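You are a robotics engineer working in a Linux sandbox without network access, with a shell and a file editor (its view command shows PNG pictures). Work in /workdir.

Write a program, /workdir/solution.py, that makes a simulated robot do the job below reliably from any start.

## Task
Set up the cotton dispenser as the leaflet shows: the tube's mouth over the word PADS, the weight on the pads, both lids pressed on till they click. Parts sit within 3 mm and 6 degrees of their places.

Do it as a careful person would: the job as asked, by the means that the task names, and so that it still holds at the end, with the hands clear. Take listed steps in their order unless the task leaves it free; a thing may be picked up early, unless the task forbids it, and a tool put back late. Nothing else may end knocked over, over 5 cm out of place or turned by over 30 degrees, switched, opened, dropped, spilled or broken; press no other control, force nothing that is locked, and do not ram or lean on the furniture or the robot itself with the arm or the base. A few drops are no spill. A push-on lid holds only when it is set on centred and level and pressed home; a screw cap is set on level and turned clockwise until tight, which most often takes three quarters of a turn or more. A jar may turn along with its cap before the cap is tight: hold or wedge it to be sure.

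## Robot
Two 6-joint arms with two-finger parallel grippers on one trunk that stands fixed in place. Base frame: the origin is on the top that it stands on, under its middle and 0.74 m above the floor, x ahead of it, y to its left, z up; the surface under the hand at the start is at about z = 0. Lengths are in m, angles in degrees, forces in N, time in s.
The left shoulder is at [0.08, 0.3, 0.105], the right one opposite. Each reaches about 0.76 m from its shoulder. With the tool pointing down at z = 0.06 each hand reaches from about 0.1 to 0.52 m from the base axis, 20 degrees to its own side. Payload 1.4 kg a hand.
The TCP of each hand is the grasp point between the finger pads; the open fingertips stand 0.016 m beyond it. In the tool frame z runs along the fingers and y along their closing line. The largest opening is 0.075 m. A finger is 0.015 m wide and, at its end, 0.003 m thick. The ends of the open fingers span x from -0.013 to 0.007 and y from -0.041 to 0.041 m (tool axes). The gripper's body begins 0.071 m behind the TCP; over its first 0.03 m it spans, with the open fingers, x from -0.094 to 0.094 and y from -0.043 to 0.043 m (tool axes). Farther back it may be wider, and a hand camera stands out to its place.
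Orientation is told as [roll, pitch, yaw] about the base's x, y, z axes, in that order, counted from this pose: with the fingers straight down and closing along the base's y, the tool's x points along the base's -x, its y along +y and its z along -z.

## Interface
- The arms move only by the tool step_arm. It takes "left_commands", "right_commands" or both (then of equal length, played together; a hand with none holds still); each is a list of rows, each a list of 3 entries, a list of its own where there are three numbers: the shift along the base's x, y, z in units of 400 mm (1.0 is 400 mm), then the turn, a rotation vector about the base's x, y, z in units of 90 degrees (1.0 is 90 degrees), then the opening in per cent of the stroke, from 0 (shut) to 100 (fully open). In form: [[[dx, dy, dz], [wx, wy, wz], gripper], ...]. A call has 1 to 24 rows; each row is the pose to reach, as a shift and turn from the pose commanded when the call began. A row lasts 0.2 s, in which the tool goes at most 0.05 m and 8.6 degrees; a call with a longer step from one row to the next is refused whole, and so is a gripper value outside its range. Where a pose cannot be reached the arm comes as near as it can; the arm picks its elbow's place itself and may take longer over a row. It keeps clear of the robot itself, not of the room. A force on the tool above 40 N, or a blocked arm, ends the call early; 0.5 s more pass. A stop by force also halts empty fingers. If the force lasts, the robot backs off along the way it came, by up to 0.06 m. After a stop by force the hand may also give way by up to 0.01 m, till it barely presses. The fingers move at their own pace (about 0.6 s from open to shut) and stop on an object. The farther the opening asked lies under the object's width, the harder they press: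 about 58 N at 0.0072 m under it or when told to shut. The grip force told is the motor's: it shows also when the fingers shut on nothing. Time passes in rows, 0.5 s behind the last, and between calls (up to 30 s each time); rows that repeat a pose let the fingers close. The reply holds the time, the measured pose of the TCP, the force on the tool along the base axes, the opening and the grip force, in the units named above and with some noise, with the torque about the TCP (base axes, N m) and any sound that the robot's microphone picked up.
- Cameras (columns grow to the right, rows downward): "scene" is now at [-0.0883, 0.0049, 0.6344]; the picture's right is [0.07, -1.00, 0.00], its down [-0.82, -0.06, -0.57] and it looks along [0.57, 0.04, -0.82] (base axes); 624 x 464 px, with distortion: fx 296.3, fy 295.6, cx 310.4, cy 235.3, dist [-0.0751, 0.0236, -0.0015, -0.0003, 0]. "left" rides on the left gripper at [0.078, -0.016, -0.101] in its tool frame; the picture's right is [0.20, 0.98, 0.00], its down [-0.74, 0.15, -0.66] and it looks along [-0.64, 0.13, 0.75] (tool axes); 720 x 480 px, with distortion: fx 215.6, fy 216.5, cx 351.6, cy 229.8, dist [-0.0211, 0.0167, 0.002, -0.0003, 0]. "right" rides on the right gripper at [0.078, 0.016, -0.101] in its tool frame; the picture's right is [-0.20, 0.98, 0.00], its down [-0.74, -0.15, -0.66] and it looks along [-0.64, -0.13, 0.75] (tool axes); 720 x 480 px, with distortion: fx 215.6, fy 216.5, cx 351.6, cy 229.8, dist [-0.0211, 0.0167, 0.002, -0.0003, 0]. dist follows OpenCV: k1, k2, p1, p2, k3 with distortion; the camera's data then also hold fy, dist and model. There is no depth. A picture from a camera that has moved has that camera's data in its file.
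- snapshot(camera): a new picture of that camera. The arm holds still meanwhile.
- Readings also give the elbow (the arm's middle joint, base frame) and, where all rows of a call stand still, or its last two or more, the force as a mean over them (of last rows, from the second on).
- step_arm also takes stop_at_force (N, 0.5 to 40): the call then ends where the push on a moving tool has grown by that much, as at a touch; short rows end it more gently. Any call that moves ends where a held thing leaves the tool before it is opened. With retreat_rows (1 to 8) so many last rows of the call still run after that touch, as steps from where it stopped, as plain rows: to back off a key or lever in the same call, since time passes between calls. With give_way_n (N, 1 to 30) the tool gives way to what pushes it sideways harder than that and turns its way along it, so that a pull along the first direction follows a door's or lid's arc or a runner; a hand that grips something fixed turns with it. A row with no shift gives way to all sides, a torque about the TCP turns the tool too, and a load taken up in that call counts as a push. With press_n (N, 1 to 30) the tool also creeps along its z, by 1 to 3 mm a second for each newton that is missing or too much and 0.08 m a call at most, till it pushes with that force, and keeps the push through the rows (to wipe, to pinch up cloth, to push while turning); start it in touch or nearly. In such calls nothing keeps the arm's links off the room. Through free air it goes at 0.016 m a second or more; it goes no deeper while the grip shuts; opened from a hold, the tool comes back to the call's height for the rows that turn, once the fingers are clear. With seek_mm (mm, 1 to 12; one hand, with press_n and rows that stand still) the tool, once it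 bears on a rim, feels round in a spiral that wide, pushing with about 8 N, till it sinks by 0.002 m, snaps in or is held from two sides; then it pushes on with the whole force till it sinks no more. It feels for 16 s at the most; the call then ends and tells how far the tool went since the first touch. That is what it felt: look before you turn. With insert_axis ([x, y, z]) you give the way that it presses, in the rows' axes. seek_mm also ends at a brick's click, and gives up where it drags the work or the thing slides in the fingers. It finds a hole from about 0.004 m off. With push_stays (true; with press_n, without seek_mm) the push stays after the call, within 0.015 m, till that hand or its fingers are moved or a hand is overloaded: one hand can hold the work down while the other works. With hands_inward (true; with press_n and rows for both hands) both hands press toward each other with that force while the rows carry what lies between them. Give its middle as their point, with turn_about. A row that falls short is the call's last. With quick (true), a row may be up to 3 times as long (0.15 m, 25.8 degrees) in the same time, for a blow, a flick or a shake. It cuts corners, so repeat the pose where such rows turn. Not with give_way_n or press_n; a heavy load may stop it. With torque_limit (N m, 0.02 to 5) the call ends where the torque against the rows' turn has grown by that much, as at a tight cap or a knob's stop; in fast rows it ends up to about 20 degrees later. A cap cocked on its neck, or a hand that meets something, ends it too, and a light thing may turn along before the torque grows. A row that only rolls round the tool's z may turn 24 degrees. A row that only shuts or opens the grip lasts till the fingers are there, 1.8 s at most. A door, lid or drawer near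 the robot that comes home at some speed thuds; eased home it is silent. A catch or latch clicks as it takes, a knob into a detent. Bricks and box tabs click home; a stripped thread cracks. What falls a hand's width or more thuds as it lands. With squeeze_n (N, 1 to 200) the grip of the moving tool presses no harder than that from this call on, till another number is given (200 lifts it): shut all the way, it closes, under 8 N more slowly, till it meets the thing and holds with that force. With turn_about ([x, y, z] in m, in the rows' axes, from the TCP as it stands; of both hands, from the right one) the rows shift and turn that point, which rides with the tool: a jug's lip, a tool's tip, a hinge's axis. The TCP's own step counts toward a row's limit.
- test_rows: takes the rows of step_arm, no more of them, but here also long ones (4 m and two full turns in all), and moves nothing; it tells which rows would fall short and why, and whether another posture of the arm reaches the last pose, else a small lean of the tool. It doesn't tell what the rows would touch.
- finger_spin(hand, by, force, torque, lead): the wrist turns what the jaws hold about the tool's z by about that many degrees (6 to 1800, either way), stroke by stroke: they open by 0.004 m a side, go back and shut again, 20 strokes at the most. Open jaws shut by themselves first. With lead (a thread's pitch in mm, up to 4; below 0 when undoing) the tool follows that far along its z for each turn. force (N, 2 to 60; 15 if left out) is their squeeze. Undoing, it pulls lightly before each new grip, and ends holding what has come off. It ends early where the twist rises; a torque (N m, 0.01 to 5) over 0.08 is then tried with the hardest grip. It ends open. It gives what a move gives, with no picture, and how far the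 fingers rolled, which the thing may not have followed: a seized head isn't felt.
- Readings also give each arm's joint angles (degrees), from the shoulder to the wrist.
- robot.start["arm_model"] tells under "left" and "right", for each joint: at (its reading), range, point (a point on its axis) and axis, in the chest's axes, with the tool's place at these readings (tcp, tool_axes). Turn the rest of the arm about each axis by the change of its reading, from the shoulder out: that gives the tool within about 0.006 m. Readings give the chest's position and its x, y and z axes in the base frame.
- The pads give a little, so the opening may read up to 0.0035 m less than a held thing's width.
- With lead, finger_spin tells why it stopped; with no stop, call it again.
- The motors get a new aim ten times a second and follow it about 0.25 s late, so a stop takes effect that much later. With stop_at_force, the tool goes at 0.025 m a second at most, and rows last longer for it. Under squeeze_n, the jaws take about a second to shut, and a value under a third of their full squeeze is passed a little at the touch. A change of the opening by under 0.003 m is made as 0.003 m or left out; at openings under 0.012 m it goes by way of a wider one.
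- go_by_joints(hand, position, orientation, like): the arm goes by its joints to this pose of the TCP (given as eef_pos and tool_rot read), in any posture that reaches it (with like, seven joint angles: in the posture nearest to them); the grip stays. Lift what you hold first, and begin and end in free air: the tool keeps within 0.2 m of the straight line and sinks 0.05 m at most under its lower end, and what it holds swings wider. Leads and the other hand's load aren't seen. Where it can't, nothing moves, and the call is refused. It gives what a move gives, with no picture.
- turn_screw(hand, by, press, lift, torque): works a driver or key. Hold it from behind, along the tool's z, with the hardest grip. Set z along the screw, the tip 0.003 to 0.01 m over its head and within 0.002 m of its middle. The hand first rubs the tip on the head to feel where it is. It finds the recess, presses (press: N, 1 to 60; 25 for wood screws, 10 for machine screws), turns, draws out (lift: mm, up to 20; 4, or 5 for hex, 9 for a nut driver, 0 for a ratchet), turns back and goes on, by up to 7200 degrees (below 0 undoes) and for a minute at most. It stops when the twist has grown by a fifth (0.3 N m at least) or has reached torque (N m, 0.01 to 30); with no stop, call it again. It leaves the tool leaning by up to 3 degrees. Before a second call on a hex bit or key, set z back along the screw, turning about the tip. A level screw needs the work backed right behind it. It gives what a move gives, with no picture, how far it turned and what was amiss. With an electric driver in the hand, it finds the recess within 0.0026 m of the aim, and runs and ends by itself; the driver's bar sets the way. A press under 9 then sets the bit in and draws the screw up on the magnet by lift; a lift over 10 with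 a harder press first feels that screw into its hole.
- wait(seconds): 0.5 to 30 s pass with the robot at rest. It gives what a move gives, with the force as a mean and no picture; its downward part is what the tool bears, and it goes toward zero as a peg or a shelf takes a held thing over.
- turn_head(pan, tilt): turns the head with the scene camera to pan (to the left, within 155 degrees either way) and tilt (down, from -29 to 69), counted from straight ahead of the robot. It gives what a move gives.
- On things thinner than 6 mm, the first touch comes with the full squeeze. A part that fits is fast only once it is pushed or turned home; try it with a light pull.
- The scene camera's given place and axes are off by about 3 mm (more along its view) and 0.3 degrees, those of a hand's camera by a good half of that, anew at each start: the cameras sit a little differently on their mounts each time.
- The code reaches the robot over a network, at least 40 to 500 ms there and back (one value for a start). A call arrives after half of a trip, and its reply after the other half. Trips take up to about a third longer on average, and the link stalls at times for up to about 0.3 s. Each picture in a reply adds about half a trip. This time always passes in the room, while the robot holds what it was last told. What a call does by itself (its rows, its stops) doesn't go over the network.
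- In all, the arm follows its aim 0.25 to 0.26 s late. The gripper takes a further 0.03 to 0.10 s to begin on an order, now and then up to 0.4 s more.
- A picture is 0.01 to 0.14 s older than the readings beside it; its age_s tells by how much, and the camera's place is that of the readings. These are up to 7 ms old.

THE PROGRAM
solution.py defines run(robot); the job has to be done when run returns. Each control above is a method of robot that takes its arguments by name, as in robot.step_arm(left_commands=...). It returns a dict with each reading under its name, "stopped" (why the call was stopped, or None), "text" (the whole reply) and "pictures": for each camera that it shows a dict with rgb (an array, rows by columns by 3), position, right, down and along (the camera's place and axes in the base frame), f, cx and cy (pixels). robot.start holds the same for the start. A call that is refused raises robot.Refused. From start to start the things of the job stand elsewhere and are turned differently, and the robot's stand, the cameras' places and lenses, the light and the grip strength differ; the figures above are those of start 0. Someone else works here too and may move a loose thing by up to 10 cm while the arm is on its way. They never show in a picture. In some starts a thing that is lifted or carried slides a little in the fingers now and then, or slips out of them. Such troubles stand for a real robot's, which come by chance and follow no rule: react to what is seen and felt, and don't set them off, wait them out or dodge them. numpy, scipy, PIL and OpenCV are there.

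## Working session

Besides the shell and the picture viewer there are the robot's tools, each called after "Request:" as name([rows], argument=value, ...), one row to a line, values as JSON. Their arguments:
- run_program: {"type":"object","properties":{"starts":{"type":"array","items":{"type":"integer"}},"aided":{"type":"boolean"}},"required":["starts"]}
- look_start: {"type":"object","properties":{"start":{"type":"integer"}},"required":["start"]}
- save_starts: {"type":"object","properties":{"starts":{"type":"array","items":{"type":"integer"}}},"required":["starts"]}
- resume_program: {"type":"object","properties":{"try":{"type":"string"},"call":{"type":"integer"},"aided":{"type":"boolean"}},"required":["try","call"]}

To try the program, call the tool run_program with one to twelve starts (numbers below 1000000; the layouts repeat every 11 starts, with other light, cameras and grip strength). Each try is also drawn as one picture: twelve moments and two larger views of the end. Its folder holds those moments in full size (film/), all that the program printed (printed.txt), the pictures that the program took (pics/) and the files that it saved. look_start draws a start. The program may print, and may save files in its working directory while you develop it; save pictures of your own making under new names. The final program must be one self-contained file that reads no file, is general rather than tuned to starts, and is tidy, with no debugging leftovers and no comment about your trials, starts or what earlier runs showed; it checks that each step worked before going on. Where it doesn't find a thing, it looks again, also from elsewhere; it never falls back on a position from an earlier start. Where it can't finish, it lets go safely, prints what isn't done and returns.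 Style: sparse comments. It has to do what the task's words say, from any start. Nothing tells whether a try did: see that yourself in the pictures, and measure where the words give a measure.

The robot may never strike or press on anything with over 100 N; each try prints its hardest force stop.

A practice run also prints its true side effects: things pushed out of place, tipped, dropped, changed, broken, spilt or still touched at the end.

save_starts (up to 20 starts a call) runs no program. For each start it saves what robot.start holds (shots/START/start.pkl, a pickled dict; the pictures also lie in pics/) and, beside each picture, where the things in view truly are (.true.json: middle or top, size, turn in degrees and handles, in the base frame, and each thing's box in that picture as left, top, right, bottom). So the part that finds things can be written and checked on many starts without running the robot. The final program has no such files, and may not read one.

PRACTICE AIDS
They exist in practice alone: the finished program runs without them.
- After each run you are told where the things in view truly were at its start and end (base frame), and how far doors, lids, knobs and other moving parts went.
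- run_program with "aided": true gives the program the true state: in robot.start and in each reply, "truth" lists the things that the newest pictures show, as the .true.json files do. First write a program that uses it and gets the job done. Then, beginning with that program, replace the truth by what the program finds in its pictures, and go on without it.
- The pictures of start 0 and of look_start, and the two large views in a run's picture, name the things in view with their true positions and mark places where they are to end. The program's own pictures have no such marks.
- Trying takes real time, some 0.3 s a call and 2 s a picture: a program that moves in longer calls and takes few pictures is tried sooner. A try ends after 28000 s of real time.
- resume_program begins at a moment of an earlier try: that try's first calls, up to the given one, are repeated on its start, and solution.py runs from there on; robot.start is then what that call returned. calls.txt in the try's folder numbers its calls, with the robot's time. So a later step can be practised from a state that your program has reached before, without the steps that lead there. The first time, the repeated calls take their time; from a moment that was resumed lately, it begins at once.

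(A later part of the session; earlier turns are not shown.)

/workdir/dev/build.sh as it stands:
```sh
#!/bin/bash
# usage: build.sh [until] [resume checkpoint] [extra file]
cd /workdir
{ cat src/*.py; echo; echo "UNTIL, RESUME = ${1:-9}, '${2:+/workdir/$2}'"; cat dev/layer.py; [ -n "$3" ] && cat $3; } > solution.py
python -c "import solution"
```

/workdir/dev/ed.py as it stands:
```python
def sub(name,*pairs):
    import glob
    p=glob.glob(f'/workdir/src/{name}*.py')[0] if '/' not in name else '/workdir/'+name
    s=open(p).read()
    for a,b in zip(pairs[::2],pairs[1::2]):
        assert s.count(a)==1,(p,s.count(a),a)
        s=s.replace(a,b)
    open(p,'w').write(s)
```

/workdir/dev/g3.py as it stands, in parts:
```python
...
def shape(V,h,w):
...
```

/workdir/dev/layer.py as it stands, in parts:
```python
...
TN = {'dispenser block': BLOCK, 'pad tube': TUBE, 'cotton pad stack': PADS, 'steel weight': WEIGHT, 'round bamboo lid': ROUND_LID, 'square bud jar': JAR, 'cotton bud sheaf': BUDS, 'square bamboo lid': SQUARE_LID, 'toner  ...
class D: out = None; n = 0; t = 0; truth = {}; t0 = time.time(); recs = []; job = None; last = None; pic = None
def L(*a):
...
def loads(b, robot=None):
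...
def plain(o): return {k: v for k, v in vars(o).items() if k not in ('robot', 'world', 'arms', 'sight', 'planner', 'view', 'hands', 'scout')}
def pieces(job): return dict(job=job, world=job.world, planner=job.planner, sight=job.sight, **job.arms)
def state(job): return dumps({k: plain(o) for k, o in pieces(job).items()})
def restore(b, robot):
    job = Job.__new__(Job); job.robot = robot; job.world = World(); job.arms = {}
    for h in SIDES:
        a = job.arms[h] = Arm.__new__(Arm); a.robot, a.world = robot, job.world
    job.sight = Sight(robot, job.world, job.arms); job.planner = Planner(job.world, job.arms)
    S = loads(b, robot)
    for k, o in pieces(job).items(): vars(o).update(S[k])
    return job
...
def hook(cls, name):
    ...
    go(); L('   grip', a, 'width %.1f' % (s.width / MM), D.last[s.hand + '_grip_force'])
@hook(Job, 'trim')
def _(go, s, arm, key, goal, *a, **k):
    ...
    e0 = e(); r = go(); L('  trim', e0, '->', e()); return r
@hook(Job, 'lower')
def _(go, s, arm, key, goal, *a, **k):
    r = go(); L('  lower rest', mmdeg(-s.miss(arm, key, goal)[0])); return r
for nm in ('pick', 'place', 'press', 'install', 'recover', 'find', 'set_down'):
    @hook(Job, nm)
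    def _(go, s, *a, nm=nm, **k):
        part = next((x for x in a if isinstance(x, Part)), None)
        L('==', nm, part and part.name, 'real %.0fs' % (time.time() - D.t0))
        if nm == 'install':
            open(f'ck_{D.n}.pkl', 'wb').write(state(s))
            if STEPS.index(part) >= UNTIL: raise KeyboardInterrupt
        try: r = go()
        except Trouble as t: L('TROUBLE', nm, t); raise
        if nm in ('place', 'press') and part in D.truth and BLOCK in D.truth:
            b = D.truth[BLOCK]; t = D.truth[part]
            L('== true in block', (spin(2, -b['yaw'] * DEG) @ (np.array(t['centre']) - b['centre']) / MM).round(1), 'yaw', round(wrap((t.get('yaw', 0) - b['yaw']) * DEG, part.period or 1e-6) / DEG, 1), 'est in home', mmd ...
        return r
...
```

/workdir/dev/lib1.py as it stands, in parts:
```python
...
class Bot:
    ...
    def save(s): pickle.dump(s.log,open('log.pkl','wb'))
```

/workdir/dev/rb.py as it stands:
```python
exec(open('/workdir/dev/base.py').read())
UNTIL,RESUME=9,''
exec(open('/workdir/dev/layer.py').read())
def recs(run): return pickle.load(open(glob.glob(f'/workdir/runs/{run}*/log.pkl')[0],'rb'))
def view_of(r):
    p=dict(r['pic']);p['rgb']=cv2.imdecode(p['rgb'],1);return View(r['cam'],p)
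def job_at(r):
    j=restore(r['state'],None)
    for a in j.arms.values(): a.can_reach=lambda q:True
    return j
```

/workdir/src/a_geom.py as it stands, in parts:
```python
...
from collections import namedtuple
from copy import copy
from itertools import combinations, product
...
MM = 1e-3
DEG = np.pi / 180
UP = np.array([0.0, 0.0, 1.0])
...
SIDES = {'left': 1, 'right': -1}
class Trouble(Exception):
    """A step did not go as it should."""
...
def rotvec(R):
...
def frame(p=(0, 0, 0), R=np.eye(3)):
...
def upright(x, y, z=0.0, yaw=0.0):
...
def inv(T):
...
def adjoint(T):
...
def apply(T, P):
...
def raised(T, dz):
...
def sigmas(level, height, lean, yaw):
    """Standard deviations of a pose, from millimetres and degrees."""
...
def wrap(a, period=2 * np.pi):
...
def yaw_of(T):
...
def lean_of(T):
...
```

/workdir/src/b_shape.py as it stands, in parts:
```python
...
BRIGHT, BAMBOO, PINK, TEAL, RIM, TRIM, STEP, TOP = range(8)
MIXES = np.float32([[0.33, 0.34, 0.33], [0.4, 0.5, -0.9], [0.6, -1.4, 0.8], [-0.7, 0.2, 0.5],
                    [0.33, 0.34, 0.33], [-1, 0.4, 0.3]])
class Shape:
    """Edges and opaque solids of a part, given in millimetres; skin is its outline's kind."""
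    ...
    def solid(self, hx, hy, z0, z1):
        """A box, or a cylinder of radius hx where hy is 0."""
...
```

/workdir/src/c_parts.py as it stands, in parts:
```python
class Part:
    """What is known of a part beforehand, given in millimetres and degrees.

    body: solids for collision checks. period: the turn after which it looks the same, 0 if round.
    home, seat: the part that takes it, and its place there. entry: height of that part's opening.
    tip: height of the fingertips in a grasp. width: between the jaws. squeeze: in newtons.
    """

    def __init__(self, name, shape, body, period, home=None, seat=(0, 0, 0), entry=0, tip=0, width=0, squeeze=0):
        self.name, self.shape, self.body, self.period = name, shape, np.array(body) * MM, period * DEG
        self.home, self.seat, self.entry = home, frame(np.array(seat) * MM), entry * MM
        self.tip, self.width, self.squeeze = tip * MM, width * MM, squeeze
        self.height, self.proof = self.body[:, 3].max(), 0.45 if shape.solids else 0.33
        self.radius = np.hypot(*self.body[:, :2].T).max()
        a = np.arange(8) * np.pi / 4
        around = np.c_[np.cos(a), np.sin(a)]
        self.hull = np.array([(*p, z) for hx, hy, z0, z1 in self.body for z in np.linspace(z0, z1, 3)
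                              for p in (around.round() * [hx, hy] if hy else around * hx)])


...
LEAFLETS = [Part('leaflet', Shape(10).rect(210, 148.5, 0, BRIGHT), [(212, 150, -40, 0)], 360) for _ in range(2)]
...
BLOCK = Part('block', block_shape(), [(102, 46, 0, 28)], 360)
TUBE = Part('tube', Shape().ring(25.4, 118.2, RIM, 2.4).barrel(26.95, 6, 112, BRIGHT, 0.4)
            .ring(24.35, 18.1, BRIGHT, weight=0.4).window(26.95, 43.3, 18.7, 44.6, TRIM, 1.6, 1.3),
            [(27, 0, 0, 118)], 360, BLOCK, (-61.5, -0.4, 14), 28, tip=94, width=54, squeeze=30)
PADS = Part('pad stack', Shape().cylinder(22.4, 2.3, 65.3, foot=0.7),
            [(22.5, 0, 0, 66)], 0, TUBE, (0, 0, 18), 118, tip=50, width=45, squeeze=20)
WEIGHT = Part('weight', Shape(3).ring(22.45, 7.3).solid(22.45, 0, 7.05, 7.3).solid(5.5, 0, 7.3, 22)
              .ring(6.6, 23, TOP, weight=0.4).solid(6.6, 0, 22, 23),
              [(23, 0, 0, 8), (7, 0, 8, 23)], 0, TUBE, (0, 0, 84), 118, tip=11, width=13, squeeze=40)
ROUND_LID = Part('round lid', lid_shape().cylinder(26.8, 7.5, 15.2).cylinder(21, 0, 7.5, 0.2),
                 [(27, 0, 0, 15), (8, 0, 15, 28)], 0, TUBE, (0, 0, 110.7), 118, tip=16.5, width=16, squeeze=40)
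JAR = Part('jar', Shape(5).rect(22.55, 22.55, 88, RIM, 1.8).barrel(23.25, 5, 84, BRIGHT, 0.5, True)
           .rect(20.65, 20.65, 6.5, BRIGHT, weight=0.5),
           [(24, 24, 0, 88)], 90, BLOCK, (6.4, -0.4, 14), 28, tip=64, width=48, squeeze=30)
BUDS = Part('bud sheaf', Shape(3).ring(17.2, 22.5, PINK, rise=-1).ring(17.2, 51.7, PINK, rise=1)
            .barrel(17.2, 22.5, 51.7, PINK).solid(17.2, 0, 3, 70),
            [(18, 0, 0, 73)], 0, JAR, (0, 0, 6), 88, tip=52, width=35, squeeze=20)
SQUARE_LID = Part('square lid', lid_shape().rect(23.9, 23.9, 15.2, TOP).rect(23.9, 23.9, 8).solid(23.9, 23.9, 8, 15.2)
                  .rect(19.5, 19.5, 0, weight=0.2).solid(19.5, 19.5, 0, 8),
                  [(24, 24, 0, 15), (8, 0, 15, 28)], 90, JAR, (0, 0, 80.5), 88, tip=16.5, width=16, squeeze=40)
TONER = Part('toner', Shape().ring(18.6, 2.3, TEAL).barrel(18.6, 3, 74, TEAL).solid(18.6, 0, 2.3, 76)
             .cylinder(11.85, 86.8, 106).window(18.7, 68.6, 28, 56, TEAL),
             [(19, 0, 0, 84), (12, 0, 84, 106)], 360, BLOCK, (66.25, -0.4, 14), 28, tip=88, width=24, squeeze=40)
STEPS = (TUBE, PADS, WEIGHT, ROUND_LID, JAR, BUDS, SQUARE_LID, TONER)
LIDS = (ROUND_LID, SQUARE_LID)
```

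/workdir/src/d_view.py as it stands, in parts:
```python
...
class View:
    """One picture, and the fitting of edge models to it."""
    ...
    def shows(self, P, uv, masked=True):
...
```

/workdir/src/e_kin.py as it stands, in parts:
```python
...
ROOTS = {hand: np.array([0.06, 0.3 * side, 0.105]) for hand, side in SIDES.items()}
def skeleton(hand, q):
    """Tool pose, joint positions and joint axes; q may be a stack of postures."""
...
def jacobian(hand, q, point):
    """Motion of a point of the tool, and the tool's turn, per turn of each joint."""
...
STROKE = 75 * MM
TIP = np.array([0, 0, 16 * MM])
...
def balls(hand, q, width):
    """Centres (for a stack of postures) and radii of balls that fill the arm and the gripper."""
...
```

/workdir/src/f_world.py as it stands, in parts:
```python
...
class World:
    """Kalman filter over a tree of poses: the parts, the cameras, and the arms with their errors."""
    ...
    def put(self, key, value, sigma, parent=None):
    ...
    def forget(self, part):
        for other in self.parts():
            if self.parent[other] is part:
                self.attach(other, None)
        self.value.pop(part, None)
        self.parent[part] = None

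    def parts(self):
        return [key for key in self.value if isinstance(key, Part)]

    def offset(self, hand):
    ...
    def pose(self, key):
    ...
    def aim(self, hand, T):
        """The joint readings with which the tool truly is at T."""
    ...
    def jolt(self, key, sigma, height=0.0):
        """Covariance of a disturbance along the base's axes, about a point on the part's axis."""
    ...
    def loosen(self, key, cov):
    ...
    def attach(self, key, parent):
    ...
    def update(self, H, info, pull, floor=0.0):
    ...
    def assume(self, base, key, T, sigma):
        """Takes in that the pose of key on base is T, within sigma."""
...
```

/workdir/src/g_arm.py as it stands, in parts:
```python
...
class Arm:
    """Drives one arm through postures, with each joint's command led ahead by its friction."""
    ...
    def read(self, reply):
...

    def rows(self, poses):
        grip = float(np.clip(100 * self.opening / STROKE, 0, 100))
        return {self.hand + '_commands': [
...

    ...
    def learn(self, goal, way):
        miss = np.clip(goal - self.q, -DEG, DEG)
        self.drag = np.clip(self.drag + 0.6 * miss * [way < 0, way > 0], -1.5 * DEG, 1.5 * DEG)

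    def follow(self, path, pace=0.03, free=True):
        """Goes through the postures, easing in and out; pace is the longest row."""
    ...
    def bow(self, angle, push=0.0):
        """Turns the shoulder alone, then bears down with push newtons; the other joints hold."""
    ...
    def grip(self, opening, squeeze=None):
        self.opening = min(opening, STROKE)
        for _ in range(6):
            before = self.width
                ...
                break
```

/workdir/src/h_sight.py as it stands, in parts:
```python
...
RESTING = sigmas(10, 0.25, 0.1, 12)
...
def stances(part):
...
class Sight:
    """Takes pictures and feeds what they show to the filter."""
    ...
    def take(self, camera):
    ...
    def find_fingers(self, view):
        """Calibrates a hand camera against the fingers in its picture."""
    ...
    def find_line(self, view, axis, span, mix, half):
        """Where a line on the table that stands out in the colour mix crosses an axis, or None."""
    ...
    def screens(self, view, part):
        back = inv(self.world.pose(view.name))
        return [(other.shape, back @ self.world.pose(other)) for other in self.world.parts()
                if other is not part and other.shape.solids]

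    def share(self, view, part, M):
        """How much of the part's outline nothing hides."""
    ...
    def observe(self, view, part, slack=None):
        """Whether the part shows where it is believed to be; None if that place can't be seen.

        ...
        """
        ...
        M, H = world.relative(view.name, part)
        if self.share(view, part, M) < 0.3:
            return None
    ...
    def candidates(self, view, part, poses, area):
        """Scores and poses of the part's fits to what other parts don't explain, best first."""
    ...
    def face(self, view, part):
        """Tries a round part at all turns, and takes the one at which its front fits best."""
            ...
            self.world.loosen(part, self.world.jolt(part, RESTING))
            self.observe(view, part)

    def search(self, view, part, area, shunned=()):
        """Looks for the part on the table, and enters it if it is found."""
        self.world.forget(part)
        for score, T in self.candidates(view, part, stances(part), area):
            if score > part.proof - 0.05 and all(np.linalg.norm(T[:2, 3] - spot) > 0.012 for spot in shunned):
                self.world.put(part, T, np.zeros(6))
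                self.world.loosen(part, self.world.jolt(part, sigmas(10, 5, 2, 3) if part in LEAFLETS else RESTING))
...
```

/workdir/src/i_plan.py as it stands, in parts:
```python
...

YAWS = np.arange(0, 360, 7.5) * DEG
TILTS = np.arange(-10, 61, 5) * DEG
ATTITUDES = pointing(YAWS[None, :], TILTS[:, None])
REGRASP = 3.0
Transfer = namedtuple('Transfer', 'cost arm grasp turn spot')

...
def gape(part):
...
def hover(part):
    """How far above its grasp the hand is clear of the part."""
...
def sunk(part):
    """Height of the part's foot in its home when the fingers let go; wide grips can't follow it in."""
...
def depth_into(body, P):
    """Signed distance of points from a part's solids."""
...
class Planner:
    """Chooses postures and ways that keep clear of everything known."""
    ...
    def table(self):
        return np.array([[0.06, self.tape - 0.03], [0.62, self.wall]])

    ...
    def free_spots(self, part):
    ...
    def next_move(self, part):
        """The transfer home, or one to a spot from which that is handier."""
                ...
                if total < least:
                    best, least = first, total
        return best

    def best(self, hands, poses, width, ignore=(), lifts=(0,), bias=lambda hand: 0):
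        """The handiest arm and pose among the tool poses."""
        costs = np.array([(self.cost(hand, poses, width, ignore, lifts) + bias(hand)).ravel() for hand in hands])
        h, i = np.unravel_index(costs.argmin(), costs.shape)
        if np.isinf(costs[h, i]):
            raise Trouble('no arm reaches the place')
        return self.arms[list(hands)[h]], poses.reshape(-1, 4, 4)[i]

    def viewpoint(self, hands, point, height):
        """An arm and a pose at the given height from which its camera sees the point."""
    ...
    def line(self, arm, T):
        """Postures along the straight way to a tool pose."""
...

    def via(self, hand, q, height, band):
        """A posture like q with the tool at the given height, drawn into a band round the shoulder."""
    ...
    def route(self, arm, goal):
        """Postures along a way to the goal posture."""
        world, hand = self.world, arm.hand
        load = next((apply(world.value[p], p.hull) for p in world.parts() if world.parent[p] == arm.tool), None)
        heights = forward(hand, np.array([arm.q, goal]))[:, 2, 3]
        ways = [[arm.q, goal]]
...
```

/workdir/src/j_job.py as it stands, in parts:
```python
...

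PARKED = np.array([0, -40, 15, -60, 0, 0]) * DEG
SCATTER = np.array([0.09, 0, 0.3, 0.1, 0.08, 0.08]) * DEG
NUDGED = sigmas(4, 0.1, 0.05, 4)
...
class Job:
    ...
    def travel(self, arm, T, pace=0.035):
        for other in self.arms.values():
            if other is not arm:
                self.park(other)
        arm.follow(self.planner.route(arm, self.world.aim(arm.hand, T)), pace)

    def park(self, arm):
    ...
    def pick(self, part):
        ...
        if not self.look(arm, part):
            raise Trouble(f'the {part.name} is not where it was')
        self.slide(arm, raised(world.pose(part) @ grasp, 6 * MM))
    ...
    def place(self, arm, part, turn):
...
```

View /workdir/v/a.png

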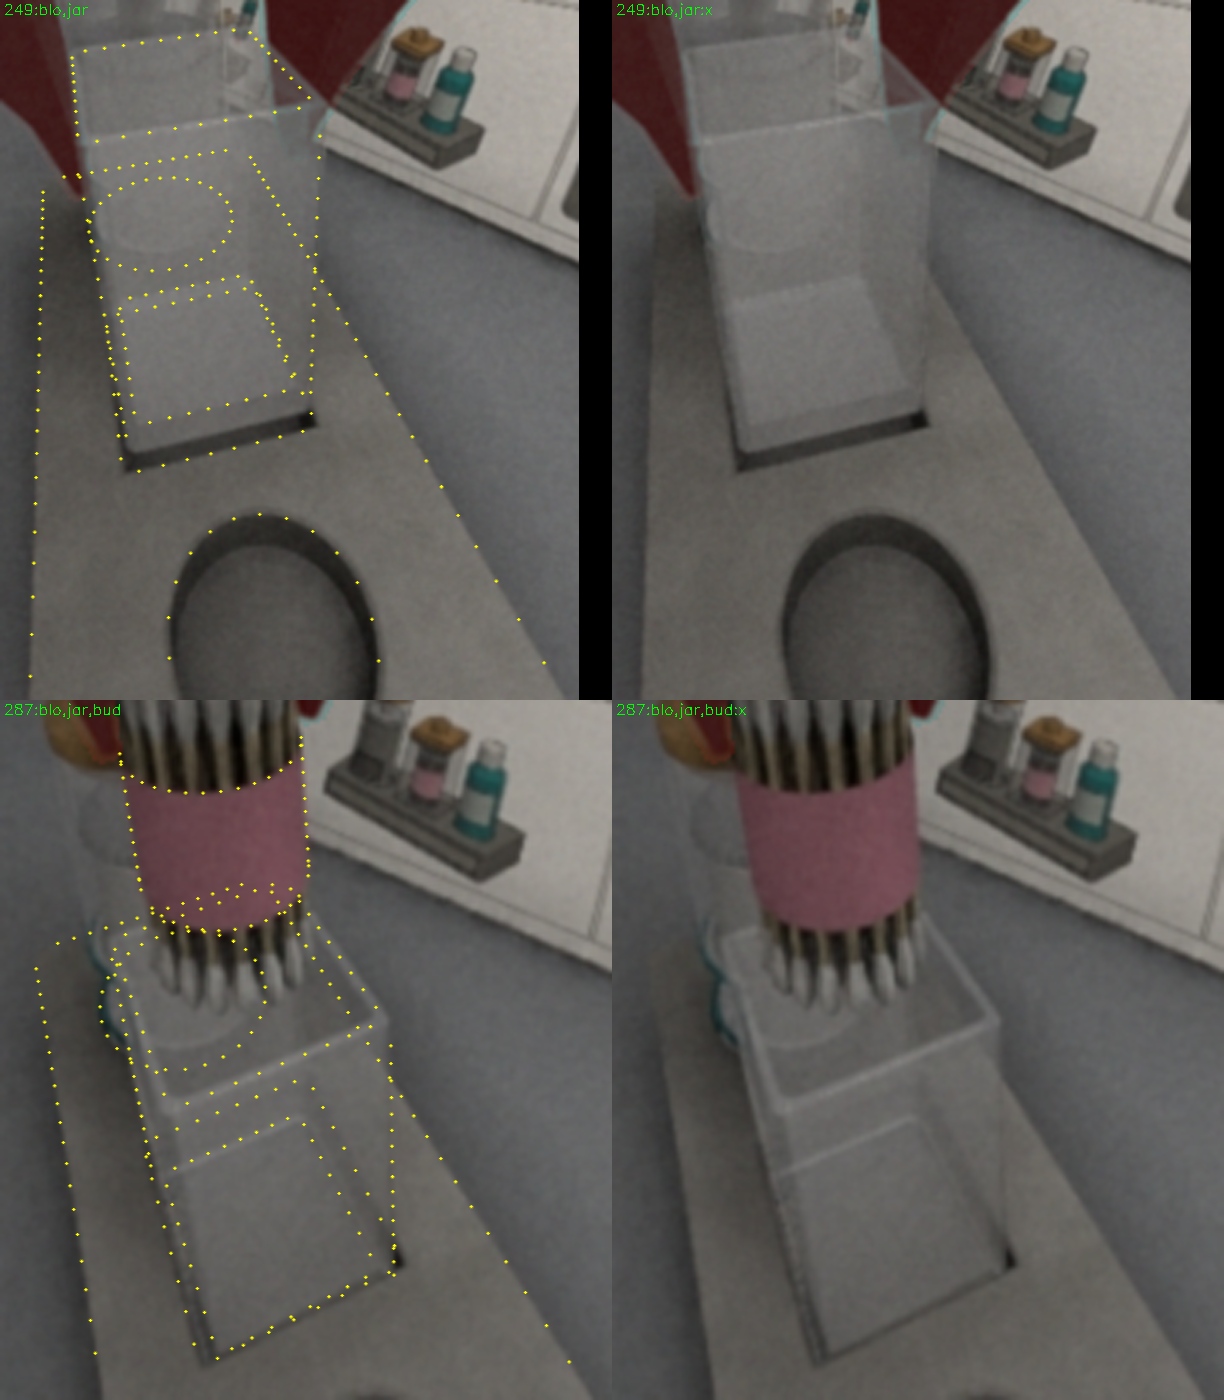

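```bash
cd /workdir && python - <<'EOF'
exec(open('/workdir/dev/rb.py').read())
for r in recs('015'):
    if r['kind']=='pic' and r['n'] in (312,315,171,174,191):
        t=loads(r['truth']);print(r['n'],[(p.name,t[p]['centre'],t[p]['tilt'],t[p]['foot_top_z']) for p in (JAR,BUDS,ROUND_LID) if p in t and t[p]['n']==r['n']])
    if r['kind']=='step_arm' and r['n']==186: print([k for k in r['rep'] if 'left' not in k and 'right' not in k],r['rep'].get('heard'))
EOF
cat > src/j_hands.py <<'EOF'
# ---------------------------------------------------------------- moving the hands

class Hands:
    """Moves a tool, or the part in it, to poses of the filter's world. One arm is out at a time."""

    SCATTER = np.array([0.09, 0, 0.3, 0.2, 0.08, 0.15]) * DEG

    def __init__(self, world, arms, planner):
        self.world, self.arms, self.planner = world, arms, planner

    def park(self, but=None):
        for arm in self.arms.values():
            if arm is not but and np.abs(arm.q - PARKED).max() > 5 * DEG:
                arm.follow(self.planner.route(arm, PARKED), 0.04)

    def travel(self, arm, T):
        self.park(but=arm)
        arm.follow(self.planner.route(arm, self.world.aim(arm.hand, T)), 0.025 if arm.load() else 0.035)

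    def slide(self, arm, T, free=True):
        arm.follow(self.planner.line(arm, T), 0.012 if free else 0.006, free)

    def rise(self, arm, height):
        z = arm.pose[2, 3]
        arm.follow([self.planner.via(arm.hand, arm.q, z + height * t) for t in (0.25, 0.5, 0.75, 1)], 0.012)

    def miss(self, arm, key, goal):
        """How far the tool or the held part is from the goal, and how each joint would move it."""
        T = self.world.pose(key)
        J = jacobian(arm.hand, arm.q + self.world.offset(arm.hand), (inv(self.world.pose(arm.tool)) @ T)[:3, 3])
        return np.r_[(goal - T)[:3, 3], rotvec(goal[:3, :3] @ T[:3, :3].T)], J

    def trim(self, arm, key, goal, tolerance, lenience=1.3):
        """Sets the other joints so that the shoulder alone leads to the goal. True if they were set."""
        for stroke in range(8):
            error, J = self.miss(arm, key, goal)
            weigh = (np.eye(6) - np.outer(J[:, 1] / J[2, 1], np.eye(6)[2])) / tolerance[:, None]
            error, J = weigh @ error, weigh @ J
            worst = max(np.hypot(*error[:2]), np.hypot(*error[3:5]), abs(error[5]))
            if worst < (0.8 + 0.1 * stroke if stroke else lenience):
                break
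            options = []
            for joints in (list(c) for n in range(1, 6) for c in combinations((0, 2, 3, 4, 5), n)):
                turn, A = np.zeros(6), J[:, joints]
                turn[joints] = np.linalg.solve(A.T @ A + np.eye(len(joints)) / (3 * DEG) ** 2, A.T @ error)
                left = np.r_[error - J @ turn, turn / (3 * DEG)]
                options.append((left @ left + 0.3 * np.linalg.norm(A * self.SCATTER[joints]), turn))
            turn = min(options, key=lambda option: option[0])[1]
            arm.stroke(arm.q + turn, (turn != 0) * np.where(arm.heading, arm.heading, 1))
        return stroke == 0

    def lower(self, arm, key, goal, slack):
        """Turns the shoulder till the goal's height is near or something bears; gives the rest."""
        for extra in (0.1 * DEG, 0.35 * DEG, 0.6 * DEG):
            error, J = self.miss(arm, key, goal)
            if -error[2] > slack:
                arm.bow(error[2] / J[2, 1] + extra)
        return -self.miss(arm, key, goal)[0][2]


EOF
cat > src/k_scout.py <<'EOF'
# ---------------------------------------------------------------- keeping track of the parts

NUDGED = sigmas(4, 0.1, 0.05, 4)
SLIPPED = np.array([2.5 * MM, 0.2 * MM, 2.5 * MM, 0.4 * DEG, 4 * DEG, 0.4 * DEG])
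SEARCH_ORDER = (BLOCK, TONER, BUDS, ROUND_LID, SQUARE_LID, PADS, TUBE, JAR, WEIGHT)


class Scout:
    """Finds the parts, and finds them again when they have moved."""

    def __init__(self, robot, world, sight, planner, hands):
        self.robot, self.world, self.sight, self.planner, self.hands = robot, world, sight, planner, hands
        self.shunned = {part: [] for part in SEARCH_ORDER}

    def slack(self, part):
        """Covariance of what may have happened to the part unnoticed."""
        world = self.world
        if world.parent[part] is None:
            return world.jolt(part, NUDGED)
        if isinstance(world.parent[part], Part):
            return None
        A = adjoint(inv(world.value[part]) @ frame(TIP / 2))
        return A * SLIPPED ** 2 @ A.T + np.diag(sigmas(0, 0, 0, 2) ** 2)

    def sees(self, view, part):
        return self.sight.observe(view, part, self.slack(part))

    def review(self, view, parts=SEARCH_ORDER):
        """Checks the loose parts against a picture, and searches it for those not in their place."""
        for part in parts:
            if part not in self.world.value:
                self.sight.search(view, part, self.planner.table(), self.shunned[part])
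            elif self.world.parent[part] is None and self.sees(view, part) is False:
                around = self.world.pose(part)[:2, 3] + [[-0.12], [0.12]]
                self.sight.search(view, part, around, self.shunned[part])

    def lose(self, part):
        self.shunned[part] = self.shunned[part][-3:] + [self.world.pose(part)[:2, 3]]
        self.world.forget(part)

    def look(self, arm, part):
        """Updates the block, the part and its home from the hand's camera; whether the part shows."""
        world, view = self.world, self.sight.take(arm.hand)
        if self.sees(view, BLOCK) is False:
            before = world.pose(BLOCK)
            self.review(self.sight.take('scene'), [BLOCK])
            if np.abs(world.pose(BLOCK) - before)[:3, 3].max() > 6 * MM:
                raise Trouble('the block has moved')
        if world.parent[part] is not None and part.home is not BLOCK:
            self.sees(view, part.home)
        seen = self.sees(view, part)
        if seen is False and world.parent[part] is None:
            around = world.pose(part)[:2, 3] + [[-0.12], [0.12]]
            if not self.sight.search(view, part, around):
                self.lose(part)
            raise Trouble(f'the {part.name} is not where it was')
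        if seen and part in (TUBE, TONER) and world.parent[part] is None and self.sight.face(view, part):
            raise Trouble(f'the {part.name} faces another way')
        return seen

    def view_of(self, point, hands=SIDES):
        arm, T = self.planner.viewpoint(hands, np.r_[point[:2], 0], 0.175)
        self.hands.travel(arm, T)
        return self.sight.take(arm.hand)

    def views(self, near):
        """Pictures of the table from ever more places, beginning near a point."""
        self.hands.park()
        yield self.sight.take('scene')
        points = product((0.2, 0.42), np.linspace(self.planner.tape + 0.08, self.planner.wall - 0.15, 3))
        for point in sorted(points, key=lambda point: np.linalg.norm(point - near)):
            with suppress(Trouble):
                yield self.view_of(point)
        self.hands.park()
        for pan in (30, -30, 0):
            self.robot.turn_head(pan=pan, tilt=58)
            yield self.sight.take('scene')

    def find(self, part):
        if part in self.world.value:
            return
        near = (self.shunned[part] or [ROOTS['left'][:2]])[-1]
        for k, view in enumerate(self.views(near)):
            area = self.planner.table() - [[0, 0.1 * (k > 3)], [0, 0]]
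            if self.sight.search(view, part, area, self.shunned[part] * (view.name == 'scene')):
                return
        raise Trouble(f'the {part.name} is nowhere to be seen')

    def survey(self):
        """Maps the table, calibrates each arm on the block, and makes sure of the clear parts."""
        sight, planner, view = self.sight, self.planner, self.sight.take('scene')
        planner.wall = sight.find_line(view, 1, (0.39, 0.9), -MIXES[BRIGHT], 10) or planner.wall
        planner.tape = sight.find_line(view, 1, (-0.6, 0), MIXES[BAMBOO], 6) or planner.tape
        for leaflet in LEAFLETS:
            sight.search(view, leaflet, np.array([[0.42, -0.75], [0.7, 0.45]]))
        self.review(view)
        self.find(BLOCK)
        for hand, clear in (('right', JAR), ('left', TUBE)):
            if not self.sees(self.view_of(self.world.pose(BLOCK)[:3, 3], [hand]), BLOCK):
                raise Trouble(f'the {hand} camera does not find the block')
            self.find(clear)
            view = self.view_of(self.world.pose(clear)[:3, 3])
            if not self.sees(view, clear):
                self.lose(clear)
                self.review(view, [clear])
        for part in SEARCH_ORDER:
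            self.find(part)


EOF
git mv 2>/dev/null; rm src/j_job.py; cat > src/l_job.py <<'EOF'
# ---------------------------------------------------------------- the job

class Job:
    def __init__(self, robot):
        self.robot, self.world = robot, World()
        self.arms = {hand: Arm(robot, hand, self.world) for hand in SIDES}
        self.sight = Sight(robot, self.world, self.arms)
        self.planner = Planner(self.world, self.arms)
        self.hands = Hands(self.world, self.arms, self.planner)
        self.scout = Scout(robot, self.world, self.sight, self.planner, self.hands)
        self.done, self.clicked = [], []

    def begin(self):
        for hand, arm in self.arms.items():
            self.sight.find_fingers(View(hand, self.robot.start['pictures'][hand]))
            lift = [self.planner.via(hand, arm.q, arm.pose[2, 3] + dz) for dz in (0.02, 0.04, 0.06, 0.08)]
            arm.follow(lift + [PARKED])
        self.persist(self.scout.survey)

    def pick(self, part, plan):
        world, hands, arm = self.world, self.hands, plan.arm

        def grasp(lift=0.0):
            return raised(world.pose(part) @ plan.grasp, lift)

        arm.grip(gape(part))
        hands.travel(arm, grasp(hover(part)))
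        self.scout.look(arm, part)
        hands.slide(arm, grasp(6 * MM))
        self.scout.look(arm, part)
        hands.trim(arm, arm.tool, grasp(), sigmas(0.9 if part.width < 0.03 else 1.4, 1, 3, 2.5))
        hands.lower(arm, arm.tool, grasp(), 2 * MM)
        arm.grip(0, part.squeeze)
        if not arm.grips(part):
            raise Trouble(f'the fingers did not close on the {part.name}')
        world.attach(part, arm.tool)
        world.loosen(part, world.jolt(part, sigmas(1, 0.3, 0.7, 2), part.tip))
        hands.rise(arm, hover(part))

    def set_down(self, arm, part, spot):
        world, hands = self.world, self.hands
        hands.travel(arm, raised(spot, 0.025) @ inv(world.value[part]))
        self.scout.look(arm, part)
        hands.slide(arm, raised(spot, 4 * MM) @ inv(world.value[part]))
        hands.lower(arm, part, spot, MM)
        arm.grip(gape(part))
        world.attach(part, None)
        world.loosen(part, world.jolt(part, sigmas(1.5, 3, 3, 2)))
        world.assume(None, part, upright(*world.pose(part)[:2, 3], 0, yaw_of(world.pose(part))), RESTING)
        hands.rise(arm, hover(part))

    def insert(self, arm, part, turn):
        world, hands = self.world, self.hands

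        def goal(height):
            return world.pose(part.home) @ upright(*part.seat[:2, 3], height, turn)

        def tool(height):
            return goal(height) @ inv(world.value[part])

        def short_of(height):
            return (world.pose(part) - goal(height))[2, 3]

        def enter():
            for k in range(4):
                if not self.scout.look(arm, part):
                    raise Trouble(f'the {part.name} does not show in the fingers')
                if not 2 * MM < short_of(part.entry) < 8 * MM:
                    hands.slide(arm, tool(part.entry + 5.5 * MM))
                    hands.trim(arm, part, goal(part.entry), tolerance)
                elif hands.trim(arm, part, goal(part.entry), tolerance, 1.1 + 0.2 * k):
                    break
            if hands.lower(arm, part, goal(part.entry - 4.5 * MM), 2 * MM) > 2.5 * MM:
                return False
            for height in sorted({max(sunk(part), part.entry - 0.015), sunk(part)}, reverse=True):
                if short_of(height) > 6 * MM:
                    hands.slide(arm, tool(height), free=False)
                if hands.lower(arm, part, goal(height), 1.8 * MM) > 5 * MM:
                    return False
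            self.scout.look(arm, part)
            return short_of(sunk(part)) < 3.5 * MM

        tolerance = sigmas(0.5 * part.play / MM, 1, 1.6, 0.9 if part.period == 90 * DEG else 1.8 if part.period else 8)
        hands.travel(arm, tool(part.entry + 0.015))
        arm.heard = ''
        for _ in range(4):
            if enter():
                break
            hands.rise(arm, 0.01 - min(short_of(part.entry), 0))
        else:
            raise Trouble(f'the {part.name} does not go into the {part.home.name}')
        arm.grip(part.width + 8 * MM)
        world.attach(part, part.home)
        spread = sigmas(0.6 * part.play / MM, 1.5, 0.5, 2)
        world.put(part, part.seat @ upright(0, 0, 0, yaw_of(world.value[part])), spread, part.home)
        hands.rise(arm, max(part.height, part.entry - sunk(part)) - part.tip + 0.02)
        self.scout.look(arm, part)
        if arm.heard_click():
            self.clicked.append(part)

    def seated(self, part):
        if part not in self.world.value or self.world.parent[part] is not part.home:
            return False
        T = inv(part.seat) @ self.world.value[part]
        return T[2, 3] < 3 * MM and lean_of(T) < 5 * DEG and abs(wrap(yaw_of(T), part.period or DEG)) < 4.5 * DEG

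    def install(self, part):
        for _ in range(4):
            if self.seated(part):
                return
            self.scout.review(self.sight.take('scene'), [p for p in SEARCH_ORDER if p in self.world.value])
            self.scout.find(part)
            plan = self.planner.next_move(part)
            self.pick(part, plan)
            if plan.spot is None:
                self.insert(plan.arm, part, plan.turn)
            else:
                self.set_down(plan.arm, part, plan.spot @ upright(0, 0, 0, plan.turn))
        raise Trouble(f'the {part.name} does not sit right')

    def press(self, lid):
        """Bears down on the knob with the shut fingertips, ever harder, till the lid clicks."""
        world, hands = self.world, self.hands

        def knob():
            return apply(world.pose(lid), UP * lid.height)

        def lever(hand):
            _, joints, axes = skeleton(hand, np.nan_to_num(world.aim(hand, poses)))
            return (np.cross(axes, knob() - joints)[..., 3:, 2] ** 2).sum(-1) / 0.01 ** 2

        corner = np.where(TILTS > 0, -5.5, 5)[:, None, None] * MM * ATTITUDES[..., 0] + ATTITUDES @ TIP
        poses = frame(knob() - corner, ATTITUDES)
        arm, T = self.planner.best(SIDES, poses, 0, [lid, lid.home], (0, 0.02), lever)
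        T = frame(-knob()) @ T
        arm.grip(0)
        hands.travel(arm, frame(knob() + UP * 0.02) @ T)
        if not self.scout.look(arm, lid) or not self.seated(lid):
            raise Trouble(f'the {lid.name} does not lie level')
        hands.slide(arm, frame(knob() + UP * 5 * MM) @ T)
        hands.trim(arm, arm.tool, frame(knob()) @ T, sigmas(1, 1, 3, 5))
        hands.lower(arm, arm.tool, frame(knob()) @ T, 2 * MM)
        arm.heard = ''
        for push in (9, 14, 19, 24, 29):
            arm.bow(0.3 * DEG, push)
            if arm.heard_click():
                self.clicked.append(lid)
                return hands.rise(arm, 0.025)
        raise Trouble(f'the {lid.name} did not click')

    def step(self, part):
        self.install(part)
        if part in LIDS and part not in self.clicked:
            self.press(part)

    def recover(self):
        """Frees the hands and takes them out of the way."""
        for arm in self.arms.values():
            part = arm.load()
            if part and not arm.grips(part):
                self.world.forget(part)
            if not part and arm.opening == 0 and arm.width > 3 * MM:
                arm.grip(arm.width + 0.012)
            if arm.pose[2, 3] < 0.22:
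                self.hands.rise(arm, 0.02 if arm.load() else 0.05)
            if arm.load():
                self.set_down(arm, part, self.planner.rest_for(arm, part))
        self.hands.park()

    def persist(self, action, *args):
        for attempt in range(6):
            try:
                if attempt:
                    self.recover()
                return action(*args)
            except Trouble as trouble:
                print(f'Setback: {trouble}.')
                reason = trouble
        raise reason

    def work(self):
        if BLOCK not in self.world.value:
            self.begin()
        for part in STEPS[len(self.done):]:
            self.persist(self.step, part)
            self.done.append(part)
        self.hands.park()


def run(robot):
    job = Job(robot)
    try:
        job.work()
    except Trouble as trouble:
        print('Not done:', ', '.join(part.name for part in STEPS if part not in job.done), f'({trouble}).')
EOF
python - <<'EOF'
exec(open('/workdir/dev/ed.py').read())
sub('a_',"from copy import copy","from contextlib import suppress\nfrom copy import copy")
sub('c_',"entry=0, tip=0, width=0, squeeze=0):","entry=0,\n                 play=0, tip=0, width=0, squeeze=0):",
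"self.tip, self.width, self.squeeze = tip * MM, width * MM, squeeze","self.play, self.tip, self.width, self.squeeze = play * MM, tip * MM, width * MM, squeeze",
"    tip: height of the fingertips","    play: room to each side there. tip: height of the fingertips",
"        a = np.arange(8) * np.pi / 4\n","        self.screen = shape if shape.solids else Shape().solid(*body[0])\n        a = np.arange(8) * np.pi / 4\n",
"tip=94","play=0.8, tip=94","tip=50","play=1.6, tip=50","tip=11","play=1.3, tip=11","118, tip=16.5","118, play=1.2, tip=16.5","tip=64","play=0.9, tip=64","tip=52","play=2.5, tip=52","88, tip=16.5","88, play=1.2, tip=16.5","tip=88","play=0.8, tip=88")
sub('g_',"""    def rows(self, poses):""","""    def load(self):
        return next((part for part in self.world.parts() if self.world.parent[part] == self.tool), None)

    def grips(self, part):
        return -4.5 * MM < self.width - part.width < 2.5 * MM

    def heard_click(self):
        return 'snap' in self.heard or 'click' in self.heard

    def rows(self, poses):""","0.6 * miss","0.45 * miss",
"""        self.opening = min(opening, STROKE)
        for _ in range(6):""","""        unchanged, self.opening = opening == self.opening, min(opening, STROKE)
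        for _ in range(0 if unchanged else 6):""")
sub('h_',"""        return [(other.shape, back @ self.world.pose(other)) for other in self.world.parts()
                if other is not part and other.shape.solids]""","""        return [(other.screen, back @ self.world.pose(other)) for other in self.world.parts()
                if other is not part and (other.shape.solids or other is not part.home)]""",
"if self.share(view, part, M) < 0.3:","if self.share(view, part, M) < (0.12 if part is BLOCK else 0.6 if view.name == 'scene' else 0.3):",
"""        \"\"\"Tries a round part at all turns, and takes the one at which its front fits best.\"\"\"""","""        \"\"\"Tries a round part at all turns; True if its front fits better at another one.\"\"\"""",
"""            self.observe(view, part)

""","""            self.observe(view, part)
            return True
        return False

""",
"""        self.world.forget(part)
        for score, T in self.candidates(view, part, stances(part), area):
            if score > part.proof - 0.05 and all(np.linalg.norm(T[:2, 3] - spot) > 0.012 for spot in shunned):
""","""        before = self.world.save()
        for score, T in self.candidates(view, part, stances(part), area):
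            within = (area[0] < T[:2, 3]).all() and (T[:2, 3] < area[1]).all()
            if within and score > part.proof - 0.05 and all(np.hypot(*(T[:2, 3] - spot)) > 0.012 for spot in shunned):
""","                self.world.forget(part)\n","                self.world.restore(before)\n")
sub('f_',"""        for other in self.parts():
            if self.parent[other] is part:
                self.attach(other, None)
""","","""    def parts(self):""","""    def save(self):
        return dict(self.slot), dict(self.parent), dict(self.value), self.cov.copy()

    def restore(self, saved):
        self.slot, self.parent, self.value, self.cov = (item.copy() for item in saved)

    def parts(self):""")
sub('i_',"YAWS = np","PARKED = np.array([0, -40, 15, -60, 0, 0]) * DEG\nYAWS = np","self.tape - 0.03]","self.tape - 0.005]",
"""        for other in self.arms.values():
            if other.hand != hand:
                centres, sizes = balls(other.hand, other.q[None], other.width)
                gaps += [np.linalg.norm(P - c, axis=-1) - r - 0.02 for c, r in zip(centres[0, ::3], sizes[::3])]
""","""        other = next(side for side in SIDES if side != hand)
        centres, sizes = balls(other, PARKED[None], STROKE)
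        gaps += [np.linalg.norm(P - c, axis=-1) - r - 0.02 for c, r in zip(centres[0, ::3], sizes[::3])]
        gaps.append(depth_into([(0.06, 0, -0.2, 0.05)], P - ROOTS[other]))
        gaps += [np.hypot((P[..., 1] - self.tape + far).clip(0), (P[..., 2] - high).clip(0)) + 0.01 for far, high in CLUTTER]
""","REGRASP = 3.0\n","CLUTTER = ((0.03, 0.035), (0.17, 0.125))  # what stands beyond the tape: how far from it, how high\nREGRASP = 3.0\n",
"def via(self, hand, q, height, band):","def via(self, hand, q, height, band=(0, 1)):",
"""        load = next((apply(world.value[p], p.hull) for p in world.parts() if world.parent[p] == arm.tool), None)
""","""        load = arm.load() and apply(world.value[arm.load()], arm.load().hull)
""",
"""                    best, least = first, total
        return best
""","""                    best, least = first, total
        if np.isinf(best.cost):
            raise Trouble(f'no arm can bring the {part.name} to its place')
        return best

    def rest_for(self, arm, part):
        \"\"\"A spot on the table where the arm can put down the part as it holds it.\"\"\"
        spots = np.array([upright(*xy, 0, yaw) for xy in self.free_spots(part) for yaw in YAWS[::3]])
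        far = np.linalg.norm(spots[:, :2, 3] - self.world.pose(part)[:2, 3], axis=1)
        hold = self.world.value[part]
        return self.best([arm.hand], spots @ inv(hold), gape(part), [part], (0, 0.03), lambda hand: 5 * far)[1] @ hold
""")
sub('dev/layer.py',"sight=job.sight, **job.arms)","sight=job.sight, scout=job.scout, **job.arms)",
"    S = loads(b, robot)\n    for k, o in pieces(job).items(): vars(o).update(S[k])","    job.hands = Hands(job.world, job.arms, job.planner); job.scout = Scout(robot, job.world, job.sight, job.planner, job.hands); job.clicked = []\n    S = loads(b, robot)\n    for k, o in pieces(job).items(): vars(o).update(S.get(k, {}))",
"@hook(Job, 'trim')","@hook(Hands, 'trim')","@hook(Job, 'lower')","@hook(Hands, 'lower')",
"('pick', 'place', 'press', 'install', 'recover', 'find', 'set_down')","('pick', 'insert', 'press', 'step', 'recover', 'set_down')","nm == 'install'","nm == 'step'","('place', 'press')","('insert', 'press')",
"        L('==', nm, part","        if nm == 'recover':\n            D.bad += 1; open(f'ck_{D.n}.pkl', 'wb').write(state(s))\n            if D.bad > 5: raise KeyboardInterrupt\n        L('==', nm, part","class D: out","class D: bad = 0; out")
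EOF
dev/build.sh
```

```text
171 [('jar', [0.499, -0.148, 0.044], 0, [0.0, 0.088]), ('bud sheaf', [0.426, -0.297, 0.037], 0, [0.0, 0.073]), ('round lid', [0.386, 0.166, 0.141], 3, [0.125, 0.157])]
174 [('jar', [0.499, -0.148, 0.044], 0, [0.0, 0.088]), ('bud sheaf', [0.426, -0.297, 0.037], 0, [0.0, 0.073]), ('round lid', [0.386, 0.166, 0.14], 0, [0.126, 0.154])]
['stopped', 'text', 'time_s', 'chest position', 'chest axes', 'head pan, tilt', 'heard'] snap
191 [('jar', [0.499, -0.148, 0.044], 0, [0.0, 0.088]), ('bud sheaf', [0.426, -0.297, 0.037], 0, [0.0, 0.073]), ('round lid', [0.386, 0.166, 0.139], 0, [0.125, 0.153])]
312 [('jar', [0.351, 0.109, 0.058], 0, [0.014, 0.102]), ('bud sheaf', [0.349, 0.107, 0.091], 1, [0.054, 0.128]), ('round lid', [0.386, 0.166, 0.139], 0, [0.125, 0.153])]
315 [('jar', [0.351, 0.109, 0.058], 0, [0.014, 0.102]), ('bud sheaf', [0.349, 0.108, 0.056], 0, [0.019, 0.092]), ('round lid', [0.386, 0.166, 0.139], 0, [0.125, 0.153])]
```

Request:
run_program(starts=[1,2,3], aided=true)

```text
start 1: the program ran to its end; ended at 596 s after 355 calls; force stops 0; side effects: none; picture: runs/016_start1/film.png
truly, at the start (base frame, m): dispenser block middle [0.371, 0.115, 0.014], turned -105.0 degrees; pad tube middle [0.374, 0.288, 0.059], turned -59.0 degrees; cotton pad stack middle [0.482, 0.385, 0.033], turned -92.0 degrees; steel weight middle [0.252, 0.285, 0.012], turned -95.0 degrees; square bud jar middle [0.465, -0.215, 0.044], turned -93.0 degrees; cotton bud sheaf middle [0.341, -0.254, 0.037], turned -84.0 degrees; toner bottle middle [0.519, -0.291, 0.053], turned -71.0 degrees; round bamboo lid middle [0.244, 0.366, 0.014], turned -123.0 degrees; square bamboo lid middle [0.211, -0.216, 0.014], turned -116.0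 degrees; wipe drawer middle [0.445, -0.372, 0.015], turned -89.0 degrees; wipe drawer middle [0.29, -0.37, 0.015], turned -92.0 degrees; wipe drawer middle [0.285, -0.46, 0.015], turned -88.0 degrees; green unit frame middle [0.388, -0.555, 0.059], turned -90.0 degrees; dispenser leaflet middle [0.58, 0.046, 0.133], turned -93.0 degrees; drawer unit leaflet middle [0.599, -0.645, 0.133], turned -90.0 degrees
truly, at the end (base frame, m): dispenser block middle [0.371, 0.115, 0.014], turned -105.0 degrees; pad tube middle [0.387, 0.175, 0.073], turned -105.0 degrees; cotton pad stack middle [0.388, 0.174, 0.065], turned -121.0 degrees; steel weight middle [0.388, 0.176, 0.109], turned -124.0 degrees; square bud jar middle [0.369, 0.109, 0.058], turned -14.0 degrees; cotton bud sheaf middle [0.367, 0.109, 0.056], turned -37.0 degrees; toner bottle middle [0.355, 0.051, 0.067], turned -106.0 degrees; round bamboo lid middle [0.387, 0.175, 0.139], turned -175.0 degrees; square bamboo lid middle [0.369, 0.109, 0.109], turned -14.0 degrees; wipe drawer middle [0.29, -0.37, 0.015], turned -92.0 degrees; wipe drawer middle [0.445, -0.372, 0.015], turned -89.0 degrees; wipe drawer middle [0.285, -0.46, 0.015], turned -88.0 degrees; green unit frame middle [0.388, -0.555, 0.059], turned -90.0 degrees
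Setback: the square lid does not go into the jar.

start 2: the program ran to its end; ended at 727 s after 372 calls; force stops 0; side effects: none; picture: runs/016_start2/film.png
truly, at the start (base frame, m): dispenser block middle [0.321, 0.108, 0.014], turned -58.0 degrees; pad tube middle [0.284, 0.283, 0.059], turned -21.0 degrees; cotton pad stack middle [0.27, 0.399, 0.033], turned -83.0 degrees; steel weight middle [0.18, 0.232, 0.012], turned -78.0 degrees; square bud jar middle [0.403, -0.173, 0.044], turned -67.0 degrees; cotton bud sheaf middle [0.342, -0.294, 0.037], turned -120.0 degrees; toner bottle middle [0.454, -0.24, 0.053], turned -91.0 degrees; round bamboo lid middle [0.182, 0.365, 0.014], turned -102.0 degrees; square bamboo lid middle [0.172, -0.106, 0.014], turned -106.0 degrees; wipe drawer middle [0.445, -0.372, 0.015], turned -89.0 degrees; wipe drawer middle [0.29, -0.37, 0.015], turned -92.0 degrees; wipe drawer middle [0.285, -0.46, 0.015], turned -88.0 degrees; green unit frame middle [0.388, -0.555, 0.059], turned -90.0 degrees; dispenser leaflet middle [0.582, 0.02, 0.133], turned -90.0 degrees; drawer unit leaflet middle [0.599, -0.645, 0.133], turned -90.0 degrees
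truly, at the end (base frame, m): dispenser block middle [0.321, 0.108, 0.014], turned -58.0 degrees; pad tube middle [0.288, 0.161, 0.073], turned -58.0 degrees; cotton pad stack middle [0.288, 0.159, 0.065], turned -109.0 degrees; steel weight middle [0.289, 0.161, 0.109], turned -106.0 degrees; square bud jar middle [0.324, 0.103, 0.058], turned 33.0 degrees; cotton bud sheaf middle [0.323, 0.106, 0.056], turned -21.0 degrees; toner bottle middle [0.356, 0.052, 0.067], turned -59.0 degrees; round bamboo lid middle [0.288, 0.161, 0.139], turned 169.0 degrees; square bamboo lid middle [0.324, 0.103, 0.109], turned -57.0 degrees; wipe drawer middle [0.29, -0.37, 0.015], turned -92.0 degrees; wipe drawer middle [0.445, -0.372, 0.015], turned -89.0 degrees; wipe drawer middle [0.285, -0.46, 0.015], turned -88.0 degrees; green unit frame middle [0.388, -0.555, 0.059], turned -90.0 degrees
Setback: the jar is nowhere to be seen.

start 3: the program ran to its end; ended at 708 s after 386 calls; force stops 0; side effects: none; picture: runs/016_start3/film.png
truly, at the start (base frame, m): dispenser block middle [0.342, 0.216, 0.014], turned -88.0 degrees; pad tube middle [0.39, 0.401, 0.059], turned -28.0 degrees; cotton pad stack middle [0.475, 0.393, 0.033], turned -104.0 degrees; steel weight middle [0.186, 0.322, 0.012], turned -54.0 degrees; square bud jar middle [0.358, -0.143, 0.044], turned -87.0 degrees; cotton bud sheaf middle [0.236, -0.147, 0.037], turned -112.0 degrees; toner bottle middle [0.483, -0.199, 0.053], turned -84.0 degrees; square bamboo lid middle [0.25, 0.011, 0.014], turned -84.0 degrees; wipe drawer middle [0.445, -0.272, 0.015], turned -89.0 degrees; wipe drawer middle [0.29, -0.27, 0.015], turned -92.0 degrees; wipe drawer middle [0.285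, -0.36, 0.015], turned -88.0 degrees; green unit frame middle [0.388, -0.455, 0.059], turned -90.0 degrees; dispenser leaflet middle [0.548, 0.113, 0.133], turned -85.0 degrees; drawer unit leaflet middle [0.599, -0.545, 0.133], turned -90.0 degrees
truly, at the end (base frame, m): dispenser block middle [0.342, 0.216, 0.014], turned -88.0 degrees; pad tube middle [0.34, 0.278, 0.073], turned -89.0 degrees; cotton pad stack middle [0.342, 0.277, 0.065], turned -179.0 degrees; steel weight middle [0.342, 0.278, 0.109], turned -105.0 degrees; square bud jar middle [0.342, 0.21, 0.058], turned -88.0 degrees; cotton bud sheaf middle [0.346, 0.207, 0.056], turned -119.0 degrees; toner bottle middle [0.36, 0.043, 0.053], turned -114.0 degrees; round bamboo lid middle [0.34, 0.278, 0.139], turned -159.0 degrees; square bamboo lid middle [0.342, 0.21, 0.109], turned 2.0 degrees; dispenser leaflet middle [0.548, 0.113, 0.133], turned -85.0 degrees; wipe drawer middle [0.29, -0.27, 0.015], turned -92.0 degrees; wipe drawer middle [0.445, -0.272, 0.015], turned -89.0 degrees; wipe drawer middle [0.285, -0.36, 0.015], turned -88.0 degrees
Setback: the toner does not show in the fingers.
Setback: the left arm was stopped (stopped in row 8 (left hand): the held thing left the tool; the commanded pose is now the measured one).
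Setback: the toner is not where it was.
Setback: the left arm was stopped (stopped in row 7 (left hand): the held thing left the tool; the commanded pose is now the measured one).
Setback: the toner faces another way.
Setback: the toner faces another way.
Not done: toner (the toner faces another way).
```

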